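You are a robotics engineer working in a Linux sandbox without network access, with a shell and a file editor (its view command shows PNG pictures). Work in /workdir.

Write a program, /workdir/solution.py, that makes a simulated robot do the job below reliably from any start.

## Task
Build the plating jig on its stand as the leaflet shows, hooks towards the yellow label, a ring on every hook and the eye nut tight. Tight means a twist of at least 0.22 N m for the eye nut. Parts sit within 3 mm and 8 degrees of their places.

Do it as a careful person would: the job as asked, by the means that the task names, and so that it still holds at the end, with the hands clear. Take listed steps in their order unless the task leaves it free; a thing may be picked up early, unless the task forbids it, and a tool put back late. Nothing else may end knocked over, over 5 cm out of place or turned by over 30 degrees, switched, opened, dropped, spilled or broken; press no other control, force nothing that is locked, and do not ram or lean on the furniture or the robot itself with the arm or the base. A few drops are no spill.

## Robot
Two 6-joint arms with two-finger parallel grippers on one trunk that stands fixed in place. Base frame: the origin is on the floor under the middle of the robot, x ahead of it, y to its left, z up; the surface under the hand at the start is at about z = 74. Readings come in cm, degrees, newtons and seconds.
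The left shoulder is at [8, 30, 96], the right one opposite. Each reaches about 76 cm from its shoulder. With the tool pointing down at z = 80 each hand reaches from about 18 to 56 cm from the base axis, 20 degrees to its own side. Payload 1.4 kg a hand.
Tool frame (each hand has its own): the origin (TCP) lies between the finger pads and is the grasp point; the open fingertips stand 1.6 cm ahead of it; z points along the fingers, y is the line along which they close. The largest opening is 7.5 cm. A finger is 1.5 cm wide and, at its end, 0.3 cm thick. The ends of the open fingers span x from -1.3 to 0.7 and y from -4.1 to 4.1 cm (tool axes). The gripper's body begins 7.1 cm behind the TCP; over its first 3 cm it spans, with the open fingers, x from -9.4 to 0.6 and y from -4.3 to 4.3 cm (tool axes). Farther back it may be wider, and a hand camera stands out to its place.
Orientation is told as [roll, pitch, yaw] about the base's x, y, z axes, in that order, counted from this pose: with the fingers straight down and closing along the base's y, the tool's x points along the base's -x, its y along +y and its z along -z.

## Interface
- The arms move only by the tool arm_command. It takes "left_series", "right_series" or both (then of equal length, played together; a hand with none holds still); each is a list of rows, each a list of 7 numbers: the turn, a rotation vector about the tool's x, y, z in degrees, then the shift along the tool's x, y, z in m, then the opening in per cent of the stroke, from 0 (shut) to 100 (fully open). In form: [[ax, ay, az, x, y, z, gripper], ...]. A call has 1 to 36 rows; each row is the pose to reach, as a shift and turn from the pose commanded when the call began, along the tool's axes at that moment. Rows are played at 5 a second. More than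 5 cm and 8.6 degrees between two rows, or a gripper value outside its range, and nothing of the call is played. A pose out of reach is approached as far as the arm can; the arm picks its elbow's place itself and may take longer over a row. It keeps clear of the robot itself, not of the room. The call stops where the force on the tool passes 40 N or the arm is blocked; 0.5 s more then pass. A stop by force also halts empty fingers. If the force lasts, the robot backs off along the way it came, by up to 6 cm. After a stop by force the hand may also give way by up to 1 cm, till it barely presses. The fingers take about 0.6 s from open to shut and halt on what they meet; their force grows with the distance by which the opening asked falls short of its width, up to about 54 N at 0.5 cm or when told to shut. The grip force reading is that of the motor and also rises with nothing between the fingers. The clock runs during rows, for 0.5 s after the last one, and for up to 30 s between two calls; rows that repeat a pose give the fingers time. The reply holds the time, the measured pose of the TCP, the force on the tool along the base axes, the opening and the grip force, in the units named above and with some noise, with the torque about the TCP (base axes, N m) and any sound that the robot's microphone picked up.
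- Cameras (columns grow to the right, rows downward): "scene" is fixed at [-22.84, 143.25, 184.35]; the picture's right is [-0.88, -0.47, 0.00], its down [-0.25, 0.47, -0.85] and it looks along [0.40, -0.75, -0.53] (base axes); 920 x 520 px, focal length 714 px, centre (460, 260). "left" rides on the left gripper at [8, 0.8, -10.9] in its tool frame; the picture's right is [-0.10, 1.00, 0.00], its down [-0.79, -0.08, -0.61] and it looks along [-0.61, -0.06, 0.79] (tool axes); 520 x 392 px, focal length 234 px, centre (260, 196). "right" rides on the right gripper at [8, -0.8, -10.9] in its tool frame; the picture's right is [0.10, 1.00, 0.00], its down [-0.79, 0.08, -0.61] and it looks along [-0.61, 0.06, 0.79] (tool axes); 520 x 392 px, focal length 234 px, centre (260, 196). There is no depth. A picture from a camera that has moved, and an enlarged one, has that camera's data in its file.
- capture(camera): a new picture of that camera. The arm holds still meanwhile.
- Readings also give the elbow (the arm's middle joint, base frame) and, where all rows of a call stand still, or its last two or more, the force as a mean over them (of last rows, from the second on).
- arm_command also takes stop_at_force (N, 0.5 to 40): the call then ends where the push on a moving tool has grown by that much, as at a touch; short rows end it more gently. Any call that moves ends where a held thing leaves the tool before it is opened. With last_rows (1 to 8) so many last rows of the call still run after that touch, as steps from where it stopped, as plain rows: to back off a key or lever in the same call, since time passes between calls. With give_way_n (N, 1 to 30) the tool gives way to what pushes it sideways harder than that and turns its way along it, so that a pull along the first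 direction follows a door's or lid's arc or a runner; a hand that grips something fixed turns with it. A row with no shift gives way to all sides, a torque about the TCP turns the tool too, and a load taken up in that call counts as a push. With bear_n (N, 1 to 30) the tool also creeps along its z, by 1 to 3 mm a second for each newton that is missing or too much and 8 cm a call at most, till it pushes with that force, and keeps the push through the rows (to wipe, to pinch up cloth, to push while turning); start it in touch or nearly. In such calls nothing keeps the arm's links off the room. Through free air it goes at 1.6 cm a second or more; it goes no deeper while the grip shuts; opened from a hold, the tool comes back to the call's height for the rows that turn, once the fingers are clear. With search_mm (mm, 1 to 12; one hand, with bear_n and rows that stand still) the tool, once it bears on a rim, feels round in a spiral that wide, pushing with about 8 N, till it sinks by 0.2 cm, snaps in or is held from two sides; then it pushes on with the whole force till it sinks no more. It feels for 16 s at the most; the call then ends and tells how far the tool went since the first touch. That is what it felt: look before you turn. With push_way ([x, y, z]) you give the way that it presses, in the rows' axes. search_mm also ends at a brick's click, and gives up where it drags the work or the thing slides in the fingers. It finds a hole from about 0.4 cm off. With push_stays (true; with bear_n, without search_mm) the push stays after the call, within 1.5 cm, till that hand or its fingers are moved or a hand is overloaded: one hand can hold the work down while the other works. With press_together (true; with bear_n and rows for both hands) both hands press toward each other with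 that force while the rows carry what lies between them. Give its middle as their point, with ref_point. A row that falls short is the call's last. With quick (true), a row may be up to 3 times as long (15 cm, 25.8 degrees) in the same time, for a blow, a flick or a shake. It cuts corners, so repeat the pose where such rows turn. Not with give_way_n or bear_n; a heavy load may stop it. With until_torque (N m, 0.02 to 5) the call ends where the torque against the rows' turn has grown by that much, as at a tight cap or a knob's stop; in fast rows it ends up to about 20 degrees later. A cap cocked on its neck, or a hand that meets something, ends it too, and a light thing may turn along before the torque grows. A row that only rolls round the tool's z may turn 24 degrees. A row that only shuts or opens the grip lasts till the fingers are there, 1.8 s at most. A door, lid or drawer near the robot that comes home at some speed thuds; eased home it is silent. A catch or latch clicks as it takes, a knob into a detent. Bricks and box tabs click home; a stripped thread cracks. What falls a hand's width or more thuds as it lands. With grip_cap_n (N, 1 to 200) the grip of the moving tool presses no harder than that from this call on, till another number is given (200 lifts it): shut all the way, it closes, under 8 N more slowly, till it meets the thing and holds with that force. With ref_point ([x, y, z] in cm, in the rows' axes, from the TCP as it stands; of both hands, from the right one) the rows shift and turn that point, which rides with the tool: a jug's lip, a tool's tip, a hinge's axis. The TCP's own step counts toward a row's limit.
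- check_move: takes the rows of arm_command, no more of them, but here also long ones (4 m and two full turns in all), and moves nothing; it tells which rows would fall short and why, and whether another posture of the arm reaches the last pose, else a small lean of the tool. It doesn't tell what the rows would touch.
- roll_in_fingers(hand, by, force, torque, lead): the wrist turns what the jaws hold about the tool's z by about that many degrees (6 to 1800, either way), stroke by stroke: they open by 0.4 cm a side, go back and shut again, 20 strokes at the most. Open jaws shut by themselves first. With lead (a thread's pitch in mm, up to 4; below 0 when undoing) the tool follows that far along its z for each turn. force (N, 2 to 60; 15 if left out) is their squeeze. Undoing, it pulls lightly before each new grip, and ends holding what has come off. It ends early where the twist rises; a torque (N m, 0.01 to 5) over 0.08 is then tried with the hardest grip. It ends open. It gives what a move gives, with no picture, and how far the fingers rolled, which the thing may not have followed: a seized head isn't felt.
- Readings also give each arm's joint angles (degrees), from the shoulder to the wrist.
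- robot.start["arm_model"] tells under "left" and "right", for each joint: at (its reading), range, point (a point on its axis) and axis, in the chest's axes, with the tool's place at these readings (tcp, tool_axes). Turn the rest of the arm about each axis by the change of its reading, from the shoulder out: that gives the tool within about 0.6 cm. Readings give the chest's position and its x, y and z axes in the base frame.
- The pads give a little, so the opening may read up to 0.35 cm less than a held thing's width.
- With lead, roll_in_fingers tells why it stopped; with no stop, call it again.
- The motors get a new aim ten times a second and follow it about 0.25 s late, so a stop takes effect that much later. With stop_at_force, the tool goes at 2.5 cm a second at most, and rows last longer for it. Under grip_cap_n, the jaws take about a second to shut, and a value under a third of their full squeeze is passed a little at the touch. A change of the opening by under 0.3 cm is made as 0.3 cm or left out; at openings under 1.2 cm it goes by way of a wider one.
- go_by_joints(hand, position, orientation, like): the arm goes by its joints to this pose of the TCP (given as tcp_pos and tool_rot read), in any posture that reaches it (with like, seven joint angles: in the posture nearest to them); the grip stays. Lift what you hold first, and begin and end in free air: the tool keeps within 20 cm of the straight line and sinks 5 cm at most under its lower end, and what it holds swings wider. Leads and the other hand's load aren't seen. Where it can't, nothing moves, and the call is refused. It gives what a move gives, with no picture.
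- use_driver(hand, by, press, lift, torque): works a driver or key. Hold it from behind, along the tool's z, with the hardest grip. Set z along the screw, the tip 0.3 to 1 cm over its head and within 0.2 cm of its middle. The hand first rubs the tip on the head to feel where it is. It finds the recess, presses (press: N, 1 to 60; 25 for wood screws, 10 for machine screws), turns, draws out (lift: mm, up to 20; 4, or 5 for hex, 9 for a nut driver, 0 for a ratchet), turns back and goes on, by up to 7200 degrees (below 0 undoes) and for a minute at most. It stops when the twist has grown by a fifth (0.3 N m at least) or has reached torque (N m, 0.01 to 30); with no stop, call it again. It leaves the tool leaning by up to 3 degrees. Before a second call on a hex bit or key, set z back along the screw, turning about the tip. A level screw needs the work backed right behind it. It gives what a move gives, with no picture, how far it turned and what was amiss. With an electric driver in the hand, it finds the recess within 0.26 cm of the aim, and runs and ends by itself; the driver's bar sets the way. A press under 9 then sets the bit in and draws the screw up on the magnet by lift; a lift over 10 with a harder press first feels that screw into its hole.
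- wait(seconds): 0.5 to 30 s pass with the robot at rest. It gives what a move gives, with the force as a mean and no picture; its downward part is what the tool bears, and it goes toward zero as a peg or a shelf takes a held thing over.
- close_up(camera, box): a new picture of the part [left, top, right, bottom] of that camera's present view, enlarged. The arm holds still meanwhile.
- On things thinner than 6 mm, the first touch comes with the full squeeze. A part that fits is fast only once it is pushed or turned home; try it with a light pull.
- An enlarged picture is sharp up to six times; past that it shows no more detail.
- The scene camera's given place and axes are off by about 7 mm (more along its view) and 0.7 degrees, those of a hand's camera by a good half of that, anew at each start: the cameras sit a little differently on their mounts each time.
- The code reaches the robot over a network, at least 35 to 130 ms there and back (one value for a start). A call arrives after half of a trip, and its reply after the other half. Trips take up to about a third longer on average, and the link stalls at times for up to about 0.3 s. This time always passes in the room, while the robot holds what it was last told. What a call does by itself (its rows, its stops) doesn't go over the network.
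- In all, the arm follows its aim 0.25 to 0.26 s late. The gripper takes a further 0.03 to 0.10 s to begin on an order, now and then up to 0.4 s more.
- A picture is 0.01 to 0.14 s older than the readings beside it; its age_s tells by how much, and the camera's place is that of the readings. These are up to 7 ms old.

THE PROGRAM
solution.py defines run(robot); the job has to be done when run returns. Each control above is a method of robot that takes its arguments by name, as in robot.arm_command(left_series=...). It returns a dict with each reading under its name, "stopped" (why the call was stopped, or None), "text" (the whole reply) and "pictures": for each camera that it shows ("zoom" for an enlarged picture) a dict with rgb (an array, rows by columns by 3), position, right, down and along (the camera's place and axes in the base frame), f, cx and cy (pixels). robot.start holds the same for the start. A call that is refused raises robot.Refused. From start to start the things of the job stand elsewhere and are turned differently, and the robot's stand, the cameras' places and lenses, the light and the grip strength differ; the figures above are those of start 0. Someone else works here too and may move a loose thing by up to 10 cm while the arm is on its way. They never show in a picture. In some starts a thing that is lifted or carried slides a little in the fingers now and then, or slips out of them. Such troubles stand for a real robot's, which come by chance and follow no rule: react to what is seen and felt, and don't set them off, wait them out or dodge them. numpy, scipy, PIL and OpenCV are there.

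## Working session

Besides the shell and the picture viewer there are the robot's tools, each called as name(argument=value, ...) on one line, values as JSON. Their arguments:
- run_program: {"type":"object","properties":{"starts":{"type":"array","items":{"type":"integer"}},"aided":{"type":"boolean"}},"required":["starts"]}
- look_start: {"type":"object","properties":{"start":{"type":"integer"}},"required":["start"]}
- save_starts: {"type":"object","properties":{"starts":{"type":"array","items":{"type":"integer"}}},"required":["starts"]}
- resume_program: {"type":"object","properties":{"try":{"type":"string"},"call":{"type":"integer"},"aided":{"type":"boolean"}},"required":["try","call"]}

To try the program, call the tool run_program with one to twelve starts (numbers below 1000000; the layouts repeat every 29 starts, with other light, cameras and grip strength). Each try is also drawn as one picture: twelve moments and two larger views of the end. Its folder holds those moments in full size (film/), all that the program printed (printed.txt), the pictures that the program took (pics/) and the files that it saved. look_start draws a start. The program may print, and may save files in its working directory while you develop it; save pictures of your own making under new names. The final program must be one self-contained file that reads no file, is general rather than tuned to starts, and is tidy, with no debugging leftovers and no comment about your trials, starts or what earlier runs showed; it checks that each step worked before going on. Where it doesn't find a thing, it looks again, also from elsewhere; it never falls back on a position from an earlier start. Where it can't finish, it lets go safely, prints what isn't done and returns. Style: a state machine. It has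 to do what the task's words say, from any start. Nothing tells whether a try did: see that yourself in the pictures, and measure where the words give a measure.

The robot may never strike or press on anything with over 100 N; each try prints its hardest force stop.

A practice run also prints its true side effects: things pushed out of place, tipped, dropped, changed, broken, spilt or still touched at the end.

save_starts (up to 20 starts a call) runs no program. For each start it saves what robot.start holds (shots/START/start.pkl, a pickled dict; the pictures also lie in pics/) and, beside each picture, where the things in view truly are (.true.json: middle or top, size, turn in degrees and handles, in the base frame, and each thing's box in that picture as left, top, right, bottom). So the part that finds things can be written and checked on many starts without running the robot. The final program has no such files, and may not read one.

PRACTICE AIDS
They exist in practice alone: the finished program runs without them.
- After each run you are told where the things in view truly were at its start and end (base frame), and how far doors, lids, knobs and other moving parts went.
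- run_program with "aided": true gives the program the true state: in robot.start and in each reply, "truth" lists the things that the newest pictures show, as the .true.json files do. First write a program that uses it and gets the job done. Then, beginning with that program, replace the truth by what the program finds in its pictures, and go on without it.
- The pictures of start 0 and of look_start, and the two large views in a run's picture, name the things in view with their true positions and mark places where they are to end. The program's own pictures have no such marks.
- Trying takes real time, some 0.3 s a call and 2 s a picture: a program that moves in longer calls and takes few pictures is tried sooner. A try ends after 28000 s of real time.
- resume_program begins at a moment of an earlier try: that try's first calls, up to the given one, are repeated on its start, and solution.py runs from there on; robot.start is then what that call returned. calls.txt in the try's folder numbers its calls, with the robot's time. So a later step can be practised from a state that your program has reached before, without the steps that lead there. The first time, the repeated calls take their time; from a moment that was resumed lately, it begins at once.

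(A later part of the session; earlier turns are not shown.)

```bash
cd /workdir && wc -l src/* && cat mk.sh && grep -n "hemmed_in\|def inspect\|def aside\|to_review\|JIG\b\|ASKEW" src/*.py
```

```text
   183 src/a_head.py
   218 src/b_shapes.py
   482 src/c_vision.py
   270 src/d_hand.py
   560 src/e_bench.py
   425 src/f_plan.py
   702 src/g_job.py
  2840 total
#!/bin/bash
cd /workdir; cat src/*.py "$@" > solution.py; python -c "import ast;ast.parse(open('solution.py').read())"
src/b_shapes.py:176:JIG = Shape([(block((-6, 2.5), (-14.5, 14.5), (0, 25.5)), "unknown")])
src/f_plan.py:250:        self.bench.foreseen = [(JIG, stand.world()) for stand in self.bench.all_of("stand")]
src/f_plan.py:255:    def hemmed_in(self, thing):
src/f_plan.py:280:        hemmed = [part for part in parts if part.kind in berth_for and part.tries["moved"] < 5 and self.hemmed_in(part)]
src/f_plan.py:363:        for shape, T in self.bench.solids(thing) + [(JIG, stand.world()) for stand in self.bench.all_of("stand")]:
src/f_plan.py:368:    def aside(self, hand):
src/g_job.py:12:ASKEW = 6.5
src/g_job.py:28:        self.berths, self.given_up, self.to_review, self.inspected = [], [], [], False
src/g_job.py:151:        if self.to_review and not any(berth.kind in RING_KINDS for berth in berths):
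src/g_job.py:500:        self.to_review = sorted((each for each in self.berths if each.anchor is berth.anchor),
src/g_job.py:509:        bench, berth, seen = self.bench, self.to_review.pop(), False
src/g_job.py:517:            if (not seen or slant(ring) > ASKEW - 2) and bench.go_and_see(
src/g_job.py:523:        elif slant(ring) > ASKEW and ring.tries["askew"] < 2:
src/g_job.py:525:            self.to_review.append(berth)
src/g_job.py:539:    def inspect(self):
```

```bash
cd /workdir && cat src/g_job.py
```

```text
# ---------------------------------------------------------------- the job

FIRST_LOOKOUTS = ((52, 15), (52, 45), (52, -10))
LOOKOUTS = ((-17, 5), (-15, 35), (8, 33), (0, 0), (-15, -26), (2, -28), (10, -10), (-22, -8), (12, 14), (-5, 20))
AROUND = ((0, 0), (-10, 0), (0, 14), (0, -14), (10, 0))
IN_GRIP = spread(0.12, 0.03, 0.12, 1.0, 2.0, 1.0)
RING_IN_GRIP = spread(0.15, 0.04, 0.15, 5.0, 4.0, 3.0)
SLIDING = spread(0.4, 0.05, 0.4, 5.0, 10.0, 4.0)
DROPPED_IN_SLOT = spread(0.15, 1.2, 0.04, 2.0, 5.0, 1.0)
ASKEW = 6.5
FIRM_TWIST, ENOUGH_TWIST, FULL_TWIST = 0.15, 0.3, 0.35
PATIENCE, FRESH_STARTS, MOST_STEPS = 9, 2, 1200


def slant(ring):
    """Degrees by which a hanging ring is turned from its place; a round one may be spun at will."""
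    return math.degrees(np.linalg.norm(rotation_vector(ring.T[:3, :3]) * [ring.kind == "triangle ring", 1, 1]))


class Builder:
    """The state machine: each state does its step, checks it and returns the next state."""

    def __init__(self, robot):
        self.bench = Bench(robot)
        self.planner = Planner(self.bench)
        self.berths, self.given_up, self.to_review, self.inspected = [], [], [], False
        self.plan, self.planned, self.goal, self.escape = None, None, None, []
        self.troubles = self.searches = self.fresh_starts = 0
        self.swing, self.wound, self.undoing, self.firm, self.idle_twists = None, 0.0, False, False, [0.1]

    def run(self):
        state = self.survey
        for _ in range(MOST_STEPS):
            try:
                state = state()
            except (Trouble, ArithmeticError, LookupError, ValueError) as trouble:
                print(f"{state.__name__}: {trouble}")
                self.troubles += 1
                self.planner.failures += [] if self.plan is None else [(self.plan.hand, self.plan.hand.goal)]
                state = self.recover if self.troubles < 2 * PATIENCE else None
            if state is None:
                break
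        self.finish()

    # ------------------------------------------------------------ finding

    def near_stand(self, offset):
        return self.bench.all_of("stand")[0].world()[:2, 3] + offset

    def scan_spot(self, spot, fallen):
        """Scans a part of the table with a hand that can see it."""
        bench, (x, y) = self.bench, spot
        points = block((x - 4, x + 4), (y - 4, y + 4), (TABLE + 1,))
        for hand in bench.nearer_first(y):
            bench.park(hand.partner)
            if bench.go_and_see(hand, points, (28, 40) if fallen else (38, 52), (40, 75) if x > 45 else (58, 80),
                                left_out=bench.things, alone=True):
                bench.scan(hand, points, fallen)
                return

    def survey(self):
        bench = self.bench
        for hand in bench.hands:
            if hand.pose()[2, 3] < TABLE + 20:
                hand.line(shift(-8, 0, 14) @ hand.pose(), 1.0)
                bench.park(hand)
        for spot in FIRST_LOOKOUTS * 3:
            if not bench.all_of("stand"):
                self.scan_spot(spot + 2 * RANDOM.normal(size=2), False)
        for count, offset in enumerate(LOOKOUTS * 3 * len(bench.all_of("stand"))):
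            if count < 5 or bench.missing():
                self.scan_spot(self.near_stand(offset) + RANDOM.normal(size=2) * count / 8, False)
        return self.begin if bench.all_of("stand") and bench.all_of("leaflet") else None

    def begin(self):
        corners = np.vstack([carry(T, shape.corners) for shape, T in self.bench.solids()])
        self.bench.surveyed, self.bench.edges = True, ConvexHull(corners[:, :2]).equations
        stand = self.bench.all_of("stand")[0]
        nearer = min(self.bench.hands, key=lambda hand: apart(hand.origin, stand.world())[0])
        self.berths = post_berths(stand, nearer.origin[:3, 3])
        return self.choose

    def seek(self, thing):
        """Looks at a thing from up to three sides, with empty hands; says whether it is where it should be."""
        bench = self.bench
        for elevations, aside in (((12, 42), 0), ((40, 70), 25), ((20, 55), -25)):
            points = thing.corners()
            for hand in bench.nearer_first(points[0, 1]):
                azimuths = azimuth_of(points[0] - hand.origin[:3, 3]) / 2 + aside + np.array([-25, 25])
                if bench.go_and_see(hand, points, (22, 36), elevations, azimuths, [thing.parent, thing], alone=True):
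                    if bench.look_at(hand, thing):
                        return True
                    break
        return False

    def dropped_in(self, thing):
        """Looks whether a lost part has dropped into a berth, or a slot of the rack, right below it."""
        slots = [Berth(kind, rack, slot, None, DROPPED_IN_SLOT)
                 for kind, slot in RING_SLOTS for rack in self.bench.all_of("rack")]
        last_seen = thing.world()
        for berth in self.next_berths() + slots:
            if berth.kind == thing.kind and np.all(np.abs(berth.place() - last_seen)[:2, 3] < berth.catchment):
                thing.put(berth.anchor, berth.rest, berth.slack)
                if self.seek(thing):
                    if berth not in slots:
                        self.fill(berth, thing)
                    return
        thing.lose(last_seen)

    def search(self):
        """Looks for parts that have moved or fallen: where they were last, round there, then all over the table."""
        bench = self.bench
        self.searches += 1
        lost = [thing for thing in bench.things if thing.lost and not thing.sought]
        for thing in lost:
            self.dropped_in(thing)
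            thing.sought = True
        kinds = {thing.kind for thing in lost} or set(bench.missing())
        spots = [thing.world()[:2, 3] + offset for thing in lost for offset in AROUND]
        for spot in spots + [self.near_stand(offset) for offset in LOOKOUTS]:
            if kinds.intersection(bench.missing()):
                self.scan_spot(spot + self.searches * RANDOM.normal(size=2), True)
        for berth in self.berths:
            if berth.thing is not None and berth.thing.lost and berth.kind not in bench.missing():
                berth.thing = None
        return self.choose

    # ------------------------------------------------------------ choosing

    def empty_berths(self):
        return [berth for berth in self.berths if berth.thing is None and berth not in self.given_up]

    def next_berths(self):
        """The empty berths of the leaflet's next step."""
        empty = self.empty_berths()
        return [berth for berth in empty if berth is empty[0] or berth.kind == empty[0].kind in RING_KINDS]

    def loose(self, *kinds):
        """The parts of these kinds that are still to be used, nearest first."""
        placed = [berth.thing for berth in self.berths]
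        parts = [thing for kind in kinds for thing in self.bench.all_of(kind)
                 if thing not in placed and not thing.tries["given up"]]
        return sorted(parts, key=lambda thing: thing.world()[0, 3])

    def choose(self):
        berths = self.next_berths()
        if any(thing.lost and not thing.sought for thing in self.bench.things):
            return self.search
        if self.to_review and not any(berth.kind in RING_KINDS for berth in berths):
            return self.review
        if not berths:
            return None if self.inspected else self.inspect
        things = self.loose(berths[0].kind)
        if not things and self.searches < 2:
            return self.search
        if self.troubles >= PATIENCE:
            return self.start_afresh if self.fresh_starts < FRESH_STARTS else self.give_up
        if things and things[0].kind == "nut" and things[0].support() == "stand":
            return self.face_nut
        self.planner.whim = np.clip(0.5 * (self.troubles - 1), 0, 2)
        plans = (self.planner.ring_plans(things, berths) if berths[0].kind in RING_KINDS else
                 self.planner.stack_plans(self.loose(*STACK_KINDS), self.empty_berths()))
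        clearing = self.planner.clearing_plans(self.loose(*STACK_KINDS, *RING_KINDS))
        self.plan = next(filter(None, itertools.chain(clearing, plans)), None)
        return self.rethink if self.plan is None else self.reach

    def rethink(self):
        """No plan was found; postures that have failed get another chance."""
        self.troubles += 1 if self.planner.failures else PATIENCE // 3
        self.planner.failures = []
        return self.choose

    def start_afresh(self):
        """A step keeps failing: forgets its parts that lie on the table, so that they are sought anew."""
        for thing in self.loose(self.next_berths()[0].kind):
            thing.tries.clear()
            if thing.parent is None:
                thing.lose(thing.world())
        self.troubles, self.searches, self.fresh_starts, self.planner.failures = 0, 0, self.fresh_starts + 1, []
        return self.choose

    def give_up(self):
        """Goes on without one ring; without a part of the stack nothing more can be built."""
        berths = self.next_berths()
        self.given_up += berths[:1] if berths[0].kind in RING_KINDS else self.berths
        if self.plan is not None and self.plan.thing.kind == berths[0].kind:
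            self.plan.thing.tries["given up"] += 1
        self.troubles = self.fresh_starts = 0
        return self.choose

    # ------------------------------------------------------------ picking

    def reach(self):
        """Brings the open hand before the part and looks whether that is still as planned."""
        bench, (hand, thing, grasp, hold, _) = self.bench, self.plan
        hand.opening, self.planned = hold.width + GAPE, thing.world() @ grasp
        bench.make_room(hand, self.planned @ shift(z=[-STAND_OFF, 0]))
        bench.travel(hand, self.planned @ shift(z=-STAND_OFF))
        thing.stir(0.3)
        if not bench.look_at(hand, thing):
            if thing.support() == "table" or thing.support() != "hand" and not self.seek(thing):
                thing.lose(thing.world())
            raise Trouble(f"the {thing.kind} does not show before the hand")
        return self.grasp

    def grasp_pose(self, most_shift, most_turn):
        """Where the tool grips the part by the newest beliefs, which must not be too far from what was planned."""
        T = self.plan.thing.world() @ self.plan.grasp
        distance, angle = apart(self.planned, T)
        if distance > most_shift or angle > most_turn:
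            raise Trouble(f"the {self.plan.thing.kind} is not as it was seen")
        return T

    def grasp(self):
        """Looks again from close by, moves the fingers round the part and shuts them."""
        hand, thing, grasp, hold, _ = self.plan
        near, lying = self.grasp_pose(1.2, 12) @ shift(z=-1.5), thing.support() == "table"
        self.escape = [hand.pose()]
        if not hand.line(near, 0.4):
            raise Trouble(f"the hand was stopped before the {thing.kind}")
        self.bench.look_at(hand, thing)
        T = shift(z=-0.12 * min(thing.tries["missed"], 2) * lying) @ self.grasp_pose(1.8, 17)
        ran = hand.line(T, 0.2, free=False)
        hand.settle(T, 1.2 * unit(-T[:3, 2] + [0, 0, 0.5 * lying]), np.array([0.2, 0.2, 0.2]))
        if not ran or np.linalg.norm(hand.miss(T)) > 0.6:
            hand.adrift = True
            raise Trouble(f"the fingers did not get round the {thing.kind}")
        error = step_of(inverse(hand.pose()) @ thing.world() @ grasp)
        if not max(hold.width - 0.5, 0.1) < hand.grip(0, 4) < hold.width + 0.4:
            thing.tries["missed"] += hand.width < hold.width
            raise Trouble(f"the {thing.kind} is not between the fingers")
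        thing.tries["missed"] = 0
        held, support = nudge(error * [1, 0, 1, 0, 1, 0]) @ inverse(grasp), thing.support()
        thing.put(hand.tool, held, in_own_axes(RING_IN_GRIP if thing.kind in RING_KINDS else IN_GRIP, held),
                  in_own_axes(SLIDING, held))
        hand.load, hand.hold, self.escape = thing, hold, []
        if support == "hand":
            return self.part_hands
        if not hold.lifts:
            return self.pull
        return self.unhook if support == "bar" else self.lift

    def lift(self):
        """Raises the part. A ring that binds in its slot is held loosely and wagged, or else left there."""
        hand, thing = self.plan.hand, self.plan.thing
        start = hand.pose()
        T = shift(z=LIFT) @ start
        hand.line(T, 0.3, free=False)
        if hand.miss(T)[2] < -LIFT / 2:
            hand.grip(0, 2, LOOSE_SQUEEZE)
            hand.stir_round(T, 0.35, 0.0)
            hand.grip(0, 3)
            thing.stir(0.7)
        if hand.miss(T)[2] < -LIFT / 2:
            hand.line(start, 0.2, free=False)
            hand.load, self.escape = None, [start @ shift(z=-STAND_OFF)]
            thing.lose(thing.world())
            raise Trouble(f"the {thing.kind} does not come up")
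        self.bench.look(hand, [thing])
        return self.bring

    def pull(self):
        self.goal = self.plan.berth.rest
        self.plan.hand.line(self.way_in()[-1], 0.25, free=False)
        return self.release

    def offer(self):
        """Holds a ring out for the other hand, which takes it in a way that suits a hook."""
        bench, (giver, ring, *_) = self.bench, self.plan
        ring.tries["offered"] += 1
        self.troubles += ring.tries["offered"] > 2
        found = self.planner.handover(giver, self.next_berths()) if ring.tries["offered"] % 5 else None
        if found is None:
            return self.put_aside
        joints, plan = found
        bench.park(plan.hand)
        bench.travel(giver, giver.frames(joints)[-1])
        held, (azimuth, elevation) = ring.T, bearing(ring.world()[:3, 0] * np.sign(ring.world()[1, 0] * giver.sign))
        if bench.go_and_see(plan.hand, ring.corners(), (20, 34), elevation + np.array([-35, 35]),
                            azimuth + np.array([-40, 40]), [ring]):
            ring.stir(0.5)
            bench.look(plan.hand, [ring])
        bench.look(giver, [ring])
        if apart(held, ring.T)[0] > 0.6:
            return self.offer
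        self.plan, bench.giver = plan, giver.parts() + [(CAMERA, giver.pose())]
        return self.reach

    def part_hands(self):
        taker, giver = self.plan.hand, self.plan.hand.partner
        giver.load, self.bench.giver = None, []
        giver.grip(giver.hold.width + LET_GO, 3)
        giver.line(giver.pose() @ shift(z=-2 * STAND_OFF), 0.3)
        self.bench.park(giver)
        self.bench.look(taker, [taker.load])
        return self.bring

    # ------------------------------------------------------------ placing

    def way_in(self):
        """The tool's poses on the way into the berth, by the newest beliefs."""
        return self.plan.berth.base() @ self.plan.berth.way @ self.goal @ inverse(self.plan.thing.T)

    def bring(self):
        """Carries the part to where the way into a berth begins."""
        hand, thing, _, _, berth = self.plan
< truncated lines 309-388 >
..., (0.2, 4.0)):
            if hand.miss(T)[2] > tolerance:
                hand.stir_round(T, radius, press)
        if hand.miss(T)[2] > tolerance and not self.past_shoulder():
            raise Trouble(f"the {self.plan.thing.kind} does not go down the post")
        return hand.miss(T)[2] <= tolerance

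    def past_shoulder(self):
        return self.plan.hand.miss(self.on_post(self.plan.berth.entry - 3.0))[2] < 0

    def watch_hook(self, whole_bar=False):
        """Looks at bar and ring, first from the front; says for each look whether they showed."""
        _, ring, _, _, berth = self.plan
        bar, seen = berth.anchor, []
        points = np.vstack([ring.corners(), carry(berth.place(), ring.shape.corners)])
        for hand in self.watchers(points, (-40, 40), (8, 40), 12):
            if whole_bar:
                self.bench.look(hand, [bar.parent, bar], bar.corners())
            seen.append(self.bench.look(hand, [bar, ring], points, 2.5))
        return np.array(seen, bool)

    def way_over_hook(self):
        """The way in, but with the hook aimed at the middle of what the fingers leave open of the ring."""
        _, ring, _, _, berth = self.plan
        outward = unit(self.goal[:3, :3] @ (carry(inverse(ring.T), (0, 0, 1.2)) * [0, 1, 1]))
        unswung = np.minimum(berth.rest - self.goal, 0)[:3, 3] * (ring.kind == "small ring")
        moves = np.outer([0.3, 0.3, 0.3, 0.15, 0], outward) + np.outer([0.5, 1, 1, 0.6, 0], unswung)
        return shift(*berth.base()[:3, :3] @ moves.T) @ self.way_in()

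    def hang(self):
        """Slips the ring over its hook and looks whether it is round it."""
        hand, ring, _, _, berth = self.plan
        bar, brought = berth.anchor, ring.T
        bar.stir(0.8)
        for share in (0.2, 0.7, 0.7):
            held = ring.T
            ring.stir(share)
            if not self.watch_hook(whole_bar=True).any(0).all():
                raise Trouble(f"the {ring.kind} does not show before its hook")
            if apart(brought, ring.T)[1] > 18:
                raise Trouble(f"the {ring.kind} has turned between the fingers")
            if apart(held, ring.T)[0] < 0.5:
                break
        way = self.way_over_hook()
        self.bench.make_room(hand, way)
        self.escape = [way[0]]
        hand.line(way[1], 0.15)
        hand.settle(way[1], -1.2 * berth.base()[:3, 0], np.array([0.5, 0.25, 0.25]))
        self.escape = [way[2], way[0]]
        hand.trace(np.concatenate([between(hand.pose(), way[2]), between(way[2], way[3])]), 0.1, free=False)
        bar.stir(0.8)
        ring.stir(0.4)
        seen = self.watch_hook().any(0).all()
        x, y, z = (inverse(berth.base() @ berth.dip) @ ring.world())[:3, 3]
        if not seen or x < -0.65 or math.hypot(y, z) > 1.2:
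            raise Trouble(f"the {ring.kind} did not go over its hook")
        return self.seat

    def unhook(self):
        """A ring that hung askew has been gripped again; this takes it off its hook, to hang it anew."""
        hand, ring, _, _, berth = self.plan
        berth.thing, self.goal = None, pose((inverse(berth.base()) @ ring.world())[:3, :3], berth.rest[:3, 3])
        self.escape = list(self.way_over_hook()[[3, 2, 0]])
        self.back_out(0.12)
        ring.stir(1.0)
        self.bench.look(hand, [ring])
        return self.bring

    def seat(self):
        way = self.way_over_hook()
        self.escape = list(way[[3, 2, 0]])
        self.plan.hand.line(way[-1], 0.1, free=False)
        return self.release

    def set_down(self):
        self.plan.thing.stir(0.15)
        self.bench.look(self.plan.hand, [self.plan.thing])
        self.plan.hand.line(self.way_in()[-1], 0.2, free=False)
        return self.release

    def put_aside(self):
        """Sets the held part on a free spot of the table, to take it anew."""
        berth = self.planner.aside(self.plan.hand)
        if berth is None:
            raise Trouble(f"there is no room for the {self.plan.thing.kind}")
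        self.plan, self.troubles = self.plan._replace(berth=berth), self.troubles + 1
        return self.bring

    def release(self):
        hand, thing, _, hold, berth = self.plan
        hand.load, self.escape = None, [hand.pose() @ shift(z=-STAND_OFF)]
        thing.put(berth.anchor, berth.rest, berth.slack)
        hand.grip(hold.width + LET_GO, 3)
        self.back_out()
        return self.check_ring if thing.support() == "bar" else self.check

    def check(self):
        hand, thing, _, _, berth = self.plan
        if not (self.bench.look_at(hand, thing) or self.seek(thing)):
            thing.lose(thing.world())
            raise Trouble(f"the {thing.kind} does not show where it was put")
        if berth.anchor is None:
            thing.tries["moved"] += 1
        else:
            self.fill(berth, thing)
        return self.choose

    def check_ring(self):
        """A ring counts as hung when it shows from the front."""
        _, ring, _, _, berth = self.plan
        berth.anchor.stir(0.4)
        self.fill(berth, ring)
        self.to_review = sorted((each for each in self.berths if each.anchor is berth.anchor),
                                key=lambda each: each.rest[1, 3])
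        if not (self.watch_hook()[:-1, 1].any() or self.seek(ring)):
            ring.lose(ring.world())
            raise Trouble(f"the {ring.kind} is not on its hook")
        return self.choose

    def review(self):
        """Looks at a ring of a full bar from one side, in doubt from both; if it hangs askew, it is hung anew."""
        bench, berth, seen = self.bench, self.to_review.pop(), False
        ring, self.plan, self.troubles = berth.thing, None, 0
        if ring is None or ring.lost:
            return self.choose
        ring.put(berth.anchor, berth.rest, berth.slack)
        ring.stir(1.0)
        berth.anchor.stir(0.4)
        for hand in bench.nearer_first(berth.base()[1, 3]):
            if (not seen or slant(ring) > ASKEW - 2) and bench.go_and_see(
                    hand, ring.corners(), (20, 32), (10, 38), np.array([-13, 13]) - 45 * hand.sign,
                    [berth.anchor, ring], alone=True):
                seen = bench.look_at(hand, ring) or seen
        if not (seen or self.seek(ring)):
            ring.lose(ring.world())
        elif slant(ring) > ASKEW and ring.tries["askew"] < 2:
            ring.tries["askew"] += 1
            self.to_review.append(berth)
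            self.plan = self.planner.direct([ring], [berth])
        return self.choose if self.plan is None else self.reach

    def fill(self, berth, thing):
        """Books a part as placed; a bar brings four hooks. The nut counts only once it is tight."""
        if thing.kind != "nut":
            berth.thing, self.inspected, self.planner.failures = thing, False, []
            self.troubles = self.searches = self.fresh_starts = 0
        if thing.kind == "bar":
            kind = RING_KINDS[sum(each.kind == "bar" and each.thing is not None for each in self.berths) - 1]
            after = self.berths.index(berth) + 1
            self.berths[after:after] = [HookBerth(kind, thing, place) for place in HOOK_PLACES]

    def inspect(self):
        """Looks once more at every ring, as later steps may have knocked one off."""
        hooks = [berth for berth in self.berths if berth.kind in RING_KINDS and berth.thing is not None]
        for berth in sorted(hooks, key=lambda berth: berth.rest[1, 3]):
            ring, sought = berth.thing, berth.thing.lost
            ring.put(berth.anchor, berth.rest, berth.slack)
            berth.anchor.stir(0.4)
            if not self.seek(ring):
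                ring.lose(ring.world())
                ring.sought = sought
        self.inspected = True
        return self.choose

    # ------------------------------------------------------------ the nut

    def round_stud(self, T, degrees):
        """Poses that carry T clockwise round the stud, sinking with the thread."""
        base, angles = self.plan.berth.base(), np.linspace(0, degrees, int(abs(degrees) / 3) + 1)
        return base @ shift(z=-THREAD_LEAD * angles / 360) @ turn("z", -angles) @ inverse(base) @ T

    def stroke(self):
        """Where the next stroke grips the nut's eye, flat or across, and how far it can turn from there."""
        nut, (_, pitch, middle, half, _), sense = self.plan.thing, self.swing, -1 if self.undoing else 1
        unused = (half + 5 + sense * (middle - azimuth_of(nut.world()[:, 0]))) % 90
        eye = carry(self.plan.berth.base(), (0, 0, nut.T[2, 3] + EYE_CENTRE))
        T = shift(*eye) @ pointing(middle + sense * (half + 5 - unused), pitch) @ shift(z=-0.2)
        return T, sense * max(2 * half - unused, 6)

    def face_nut(self):
        """Brings an open hand before the nut on the stud."""
        self.back_out()
        nut = self.loose("nut")[0]
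        self.swing = self.firm and self.planner.swing(nut, True) or self.planner.swing(nut, False)
        if self.swing is None:
            return self.rethink
        hand = self.swing.hand
        self.plan = Plan(hand, nut, None, Hold(None, WIDE_GAPE - GAPE, 0), self.next_berths()[0])
        hand.opening = WIDE_GAPE
        self.bench.park(hand.partner)
        self.bench.travel(hand, self.stroke()[0] @ shift(z=-STAND_OFF))
        self.bench.look_at(hand, nut)
        return self.wind

    def twist(self):
        return self.plan.hand.reply[self.plan.hand.side + "_wrist_torque"][2]

    def wind(self):
        """One stroke: the open hand swings back round the nut's eye, grips it and turns it."""
        hand, nut = self.plan.hand, self.plan.thing
        hand.line(self.stroke()[0], 1.0)
        self.escape = [hand.pose() @ shift(z=-STAND_OFF)]
        nut.stir(0.4)
        if not self.bench.look_at(hand, nut):
            nut.lose(nut.world())
            raise Trouble("the nut does not show on the stud")
        T, degrees = self.stroke()
        distance, angle = apart(hand.pose(), T)
        if distance > 0.35 or angle > 5:
            hand.line(T, 0.5)
        else:
            T = shift(*-hand.miss(T)) @ hand.pose()
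        if hand.grip(0, 3) < 0.3:
            raise Trouble("the nut is not between the fingers")
        before = hand.pose()
        ran = hand.trace(self.round_stud(T, degrees), 0.55, free=False, press=1.0,
                         until_torque=0.6 if self.undoing else 0.27)
        self.book_turn(before)
        if not self.undoing and (not ran or self.twist() > np.median(self.idle_twists) + 0.12):
            return self.tighten
        self.idle_twists += [] if self.undoing else [self.twist()]
        hand.grip(WIDE_GAPE, 3)
        self.undoing, self.firm = self.undoing and self.wound > -90 and ran, False
        return self.next_stroke()

    def next_stroke(self, afresh=False):
        if self.wound > 8 * 360 or self.plan.thing.tries["firm"] > 10:
            raise Trouble("the nut does not come tight")
        return self.face_nut if afresh or self.swing.flat else self.wind

    def book_turn(self, before):
        """Moves the nut by as much as the hand has turned it."""
        hand, nut, _, _, berth = self.plan
        turned = (azimuth_of(before[:, 1]) - azimuth_of(hand.pose()[:, 1]) + 180) % 360 - 180
        nut.T = berth.rest = shift(z=-THREAD_LEAD * turned / 360) @ nut.T @ turn("z", -turned)
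        self.wound += turned
        self.escape = [hand.pose() @ shift(z=-STAND_OFF)]

    def tighten(self):
        """Turns on in small steps and reads the twist, less what the arm's own friction shows as twist.

        The eye would twist out of a grip across it, so a nut that has come firm is gripped flat for the rest.
        """
        hand, nut, _, _, berth = self.plan
        before, twists = hand.pose(), [0.0]
        regrip = hand.width > 1.5 and self.planner.swing(nut, True) is not None
        path, spare = hand.solve(self.round_stud(before, 24)[1:])
        for goal in path[np.minimum.accumulate(spare) > 0]:
            hand.steer([goal] * 3, free=False)
            twists.append(self.twist() - np.median(self.idle_twists))
            slack = len(twists) > 3 and twists[-1] < max(max(twists) - 0.07, 0.08)
            if slack or twists[-1] > (FIRM_TWIST if regrip else FULL_TWIST):
                break
        hand.line(hand.pose(), 0.3, free=False)
        self.book_turn(before)
        hand.grip(WIDE_GAPE, 3)
        self.firm = max(twists) > FIRM_TWIST
        if regrip or max(twists) < ENOUGH_TWIST - 0.01 * min(nut.tries["firm"], 5):
            nut.tries["firm"] += self.firm
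            return self.next_stroke(afresh=regrip and self.firm)
        if self.wound < 540 and nut.T[2, 3] > NUT_SEAT + 0.25:
            self.undoing, self.firm = True, False
            raise Trouble("the nut binds above its seat")
        berth.thing, self.troubles = nut, 0
        self.back_out()
        return self.choose

    # ------------------------------------------------------------ when things go wrong, and the end

    def back_out(self, pace=0.25):
        """Leaves a tight place by the poses noted on the way in."""
        while self.escape:
            try:
                self.plan.hand.line(self.escape.pop(0), pace, free=False)
            except Trouble as trouble:
                print(f"backing out: {trouble}")

    def recover(self):
        """Backs out, then goes on with the part if it is still held."""
        if not self.berths:
            return self.survey
        if self.escape and self.plan.hand.load is None:
            self.plan.hand.grip(self.plan.hold.width + GAPE, 3)
        self.back_out()
        self.bench.giver = []
        for hand in self.bench.hands:
            if hand.load is not None:
                hand.grip(0)
                self.plan = Plan(hand, hand.load, None, hand.hold, self.plan.berth)
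                return self.bring if hand.hold.lifts else self.release
        return self.choose

    def finish(self):
        """Lets go of what is still held, takes the hands clear and tells what is not done."""
        self.bench.giver = []
        for hand in self.bench.hands:
            try:
                if hand.load is not None:
                    height, hand.load = hand.load.corners()[:, 2].min() - TABLE, None
                    hand.line(shift(z=-height) @ hand.pose(), 0.2, free=False, stop_at_force=20)
                    hand.grip(hand.hold.width + GAPE, 3)
                self.bench.park(hand)
            except Trouble as trouble:
                print(f"the {hand.side} hand is not clear: {trouble}")
        left = Counter(berth.kind for berth in self.berths if berth.thing is None or berth.thing.lost)
        if not self.berths:
            print("Not done: nothing is built, as the stand or the leaflet was not found.")
        elif left:
            print("Not done:", ", ".join(f"{count} x {kind}" for kind, count in left.items()))
        else:
            print("The jig is built.")


def run(robot):
    Builder(robot).run()
```

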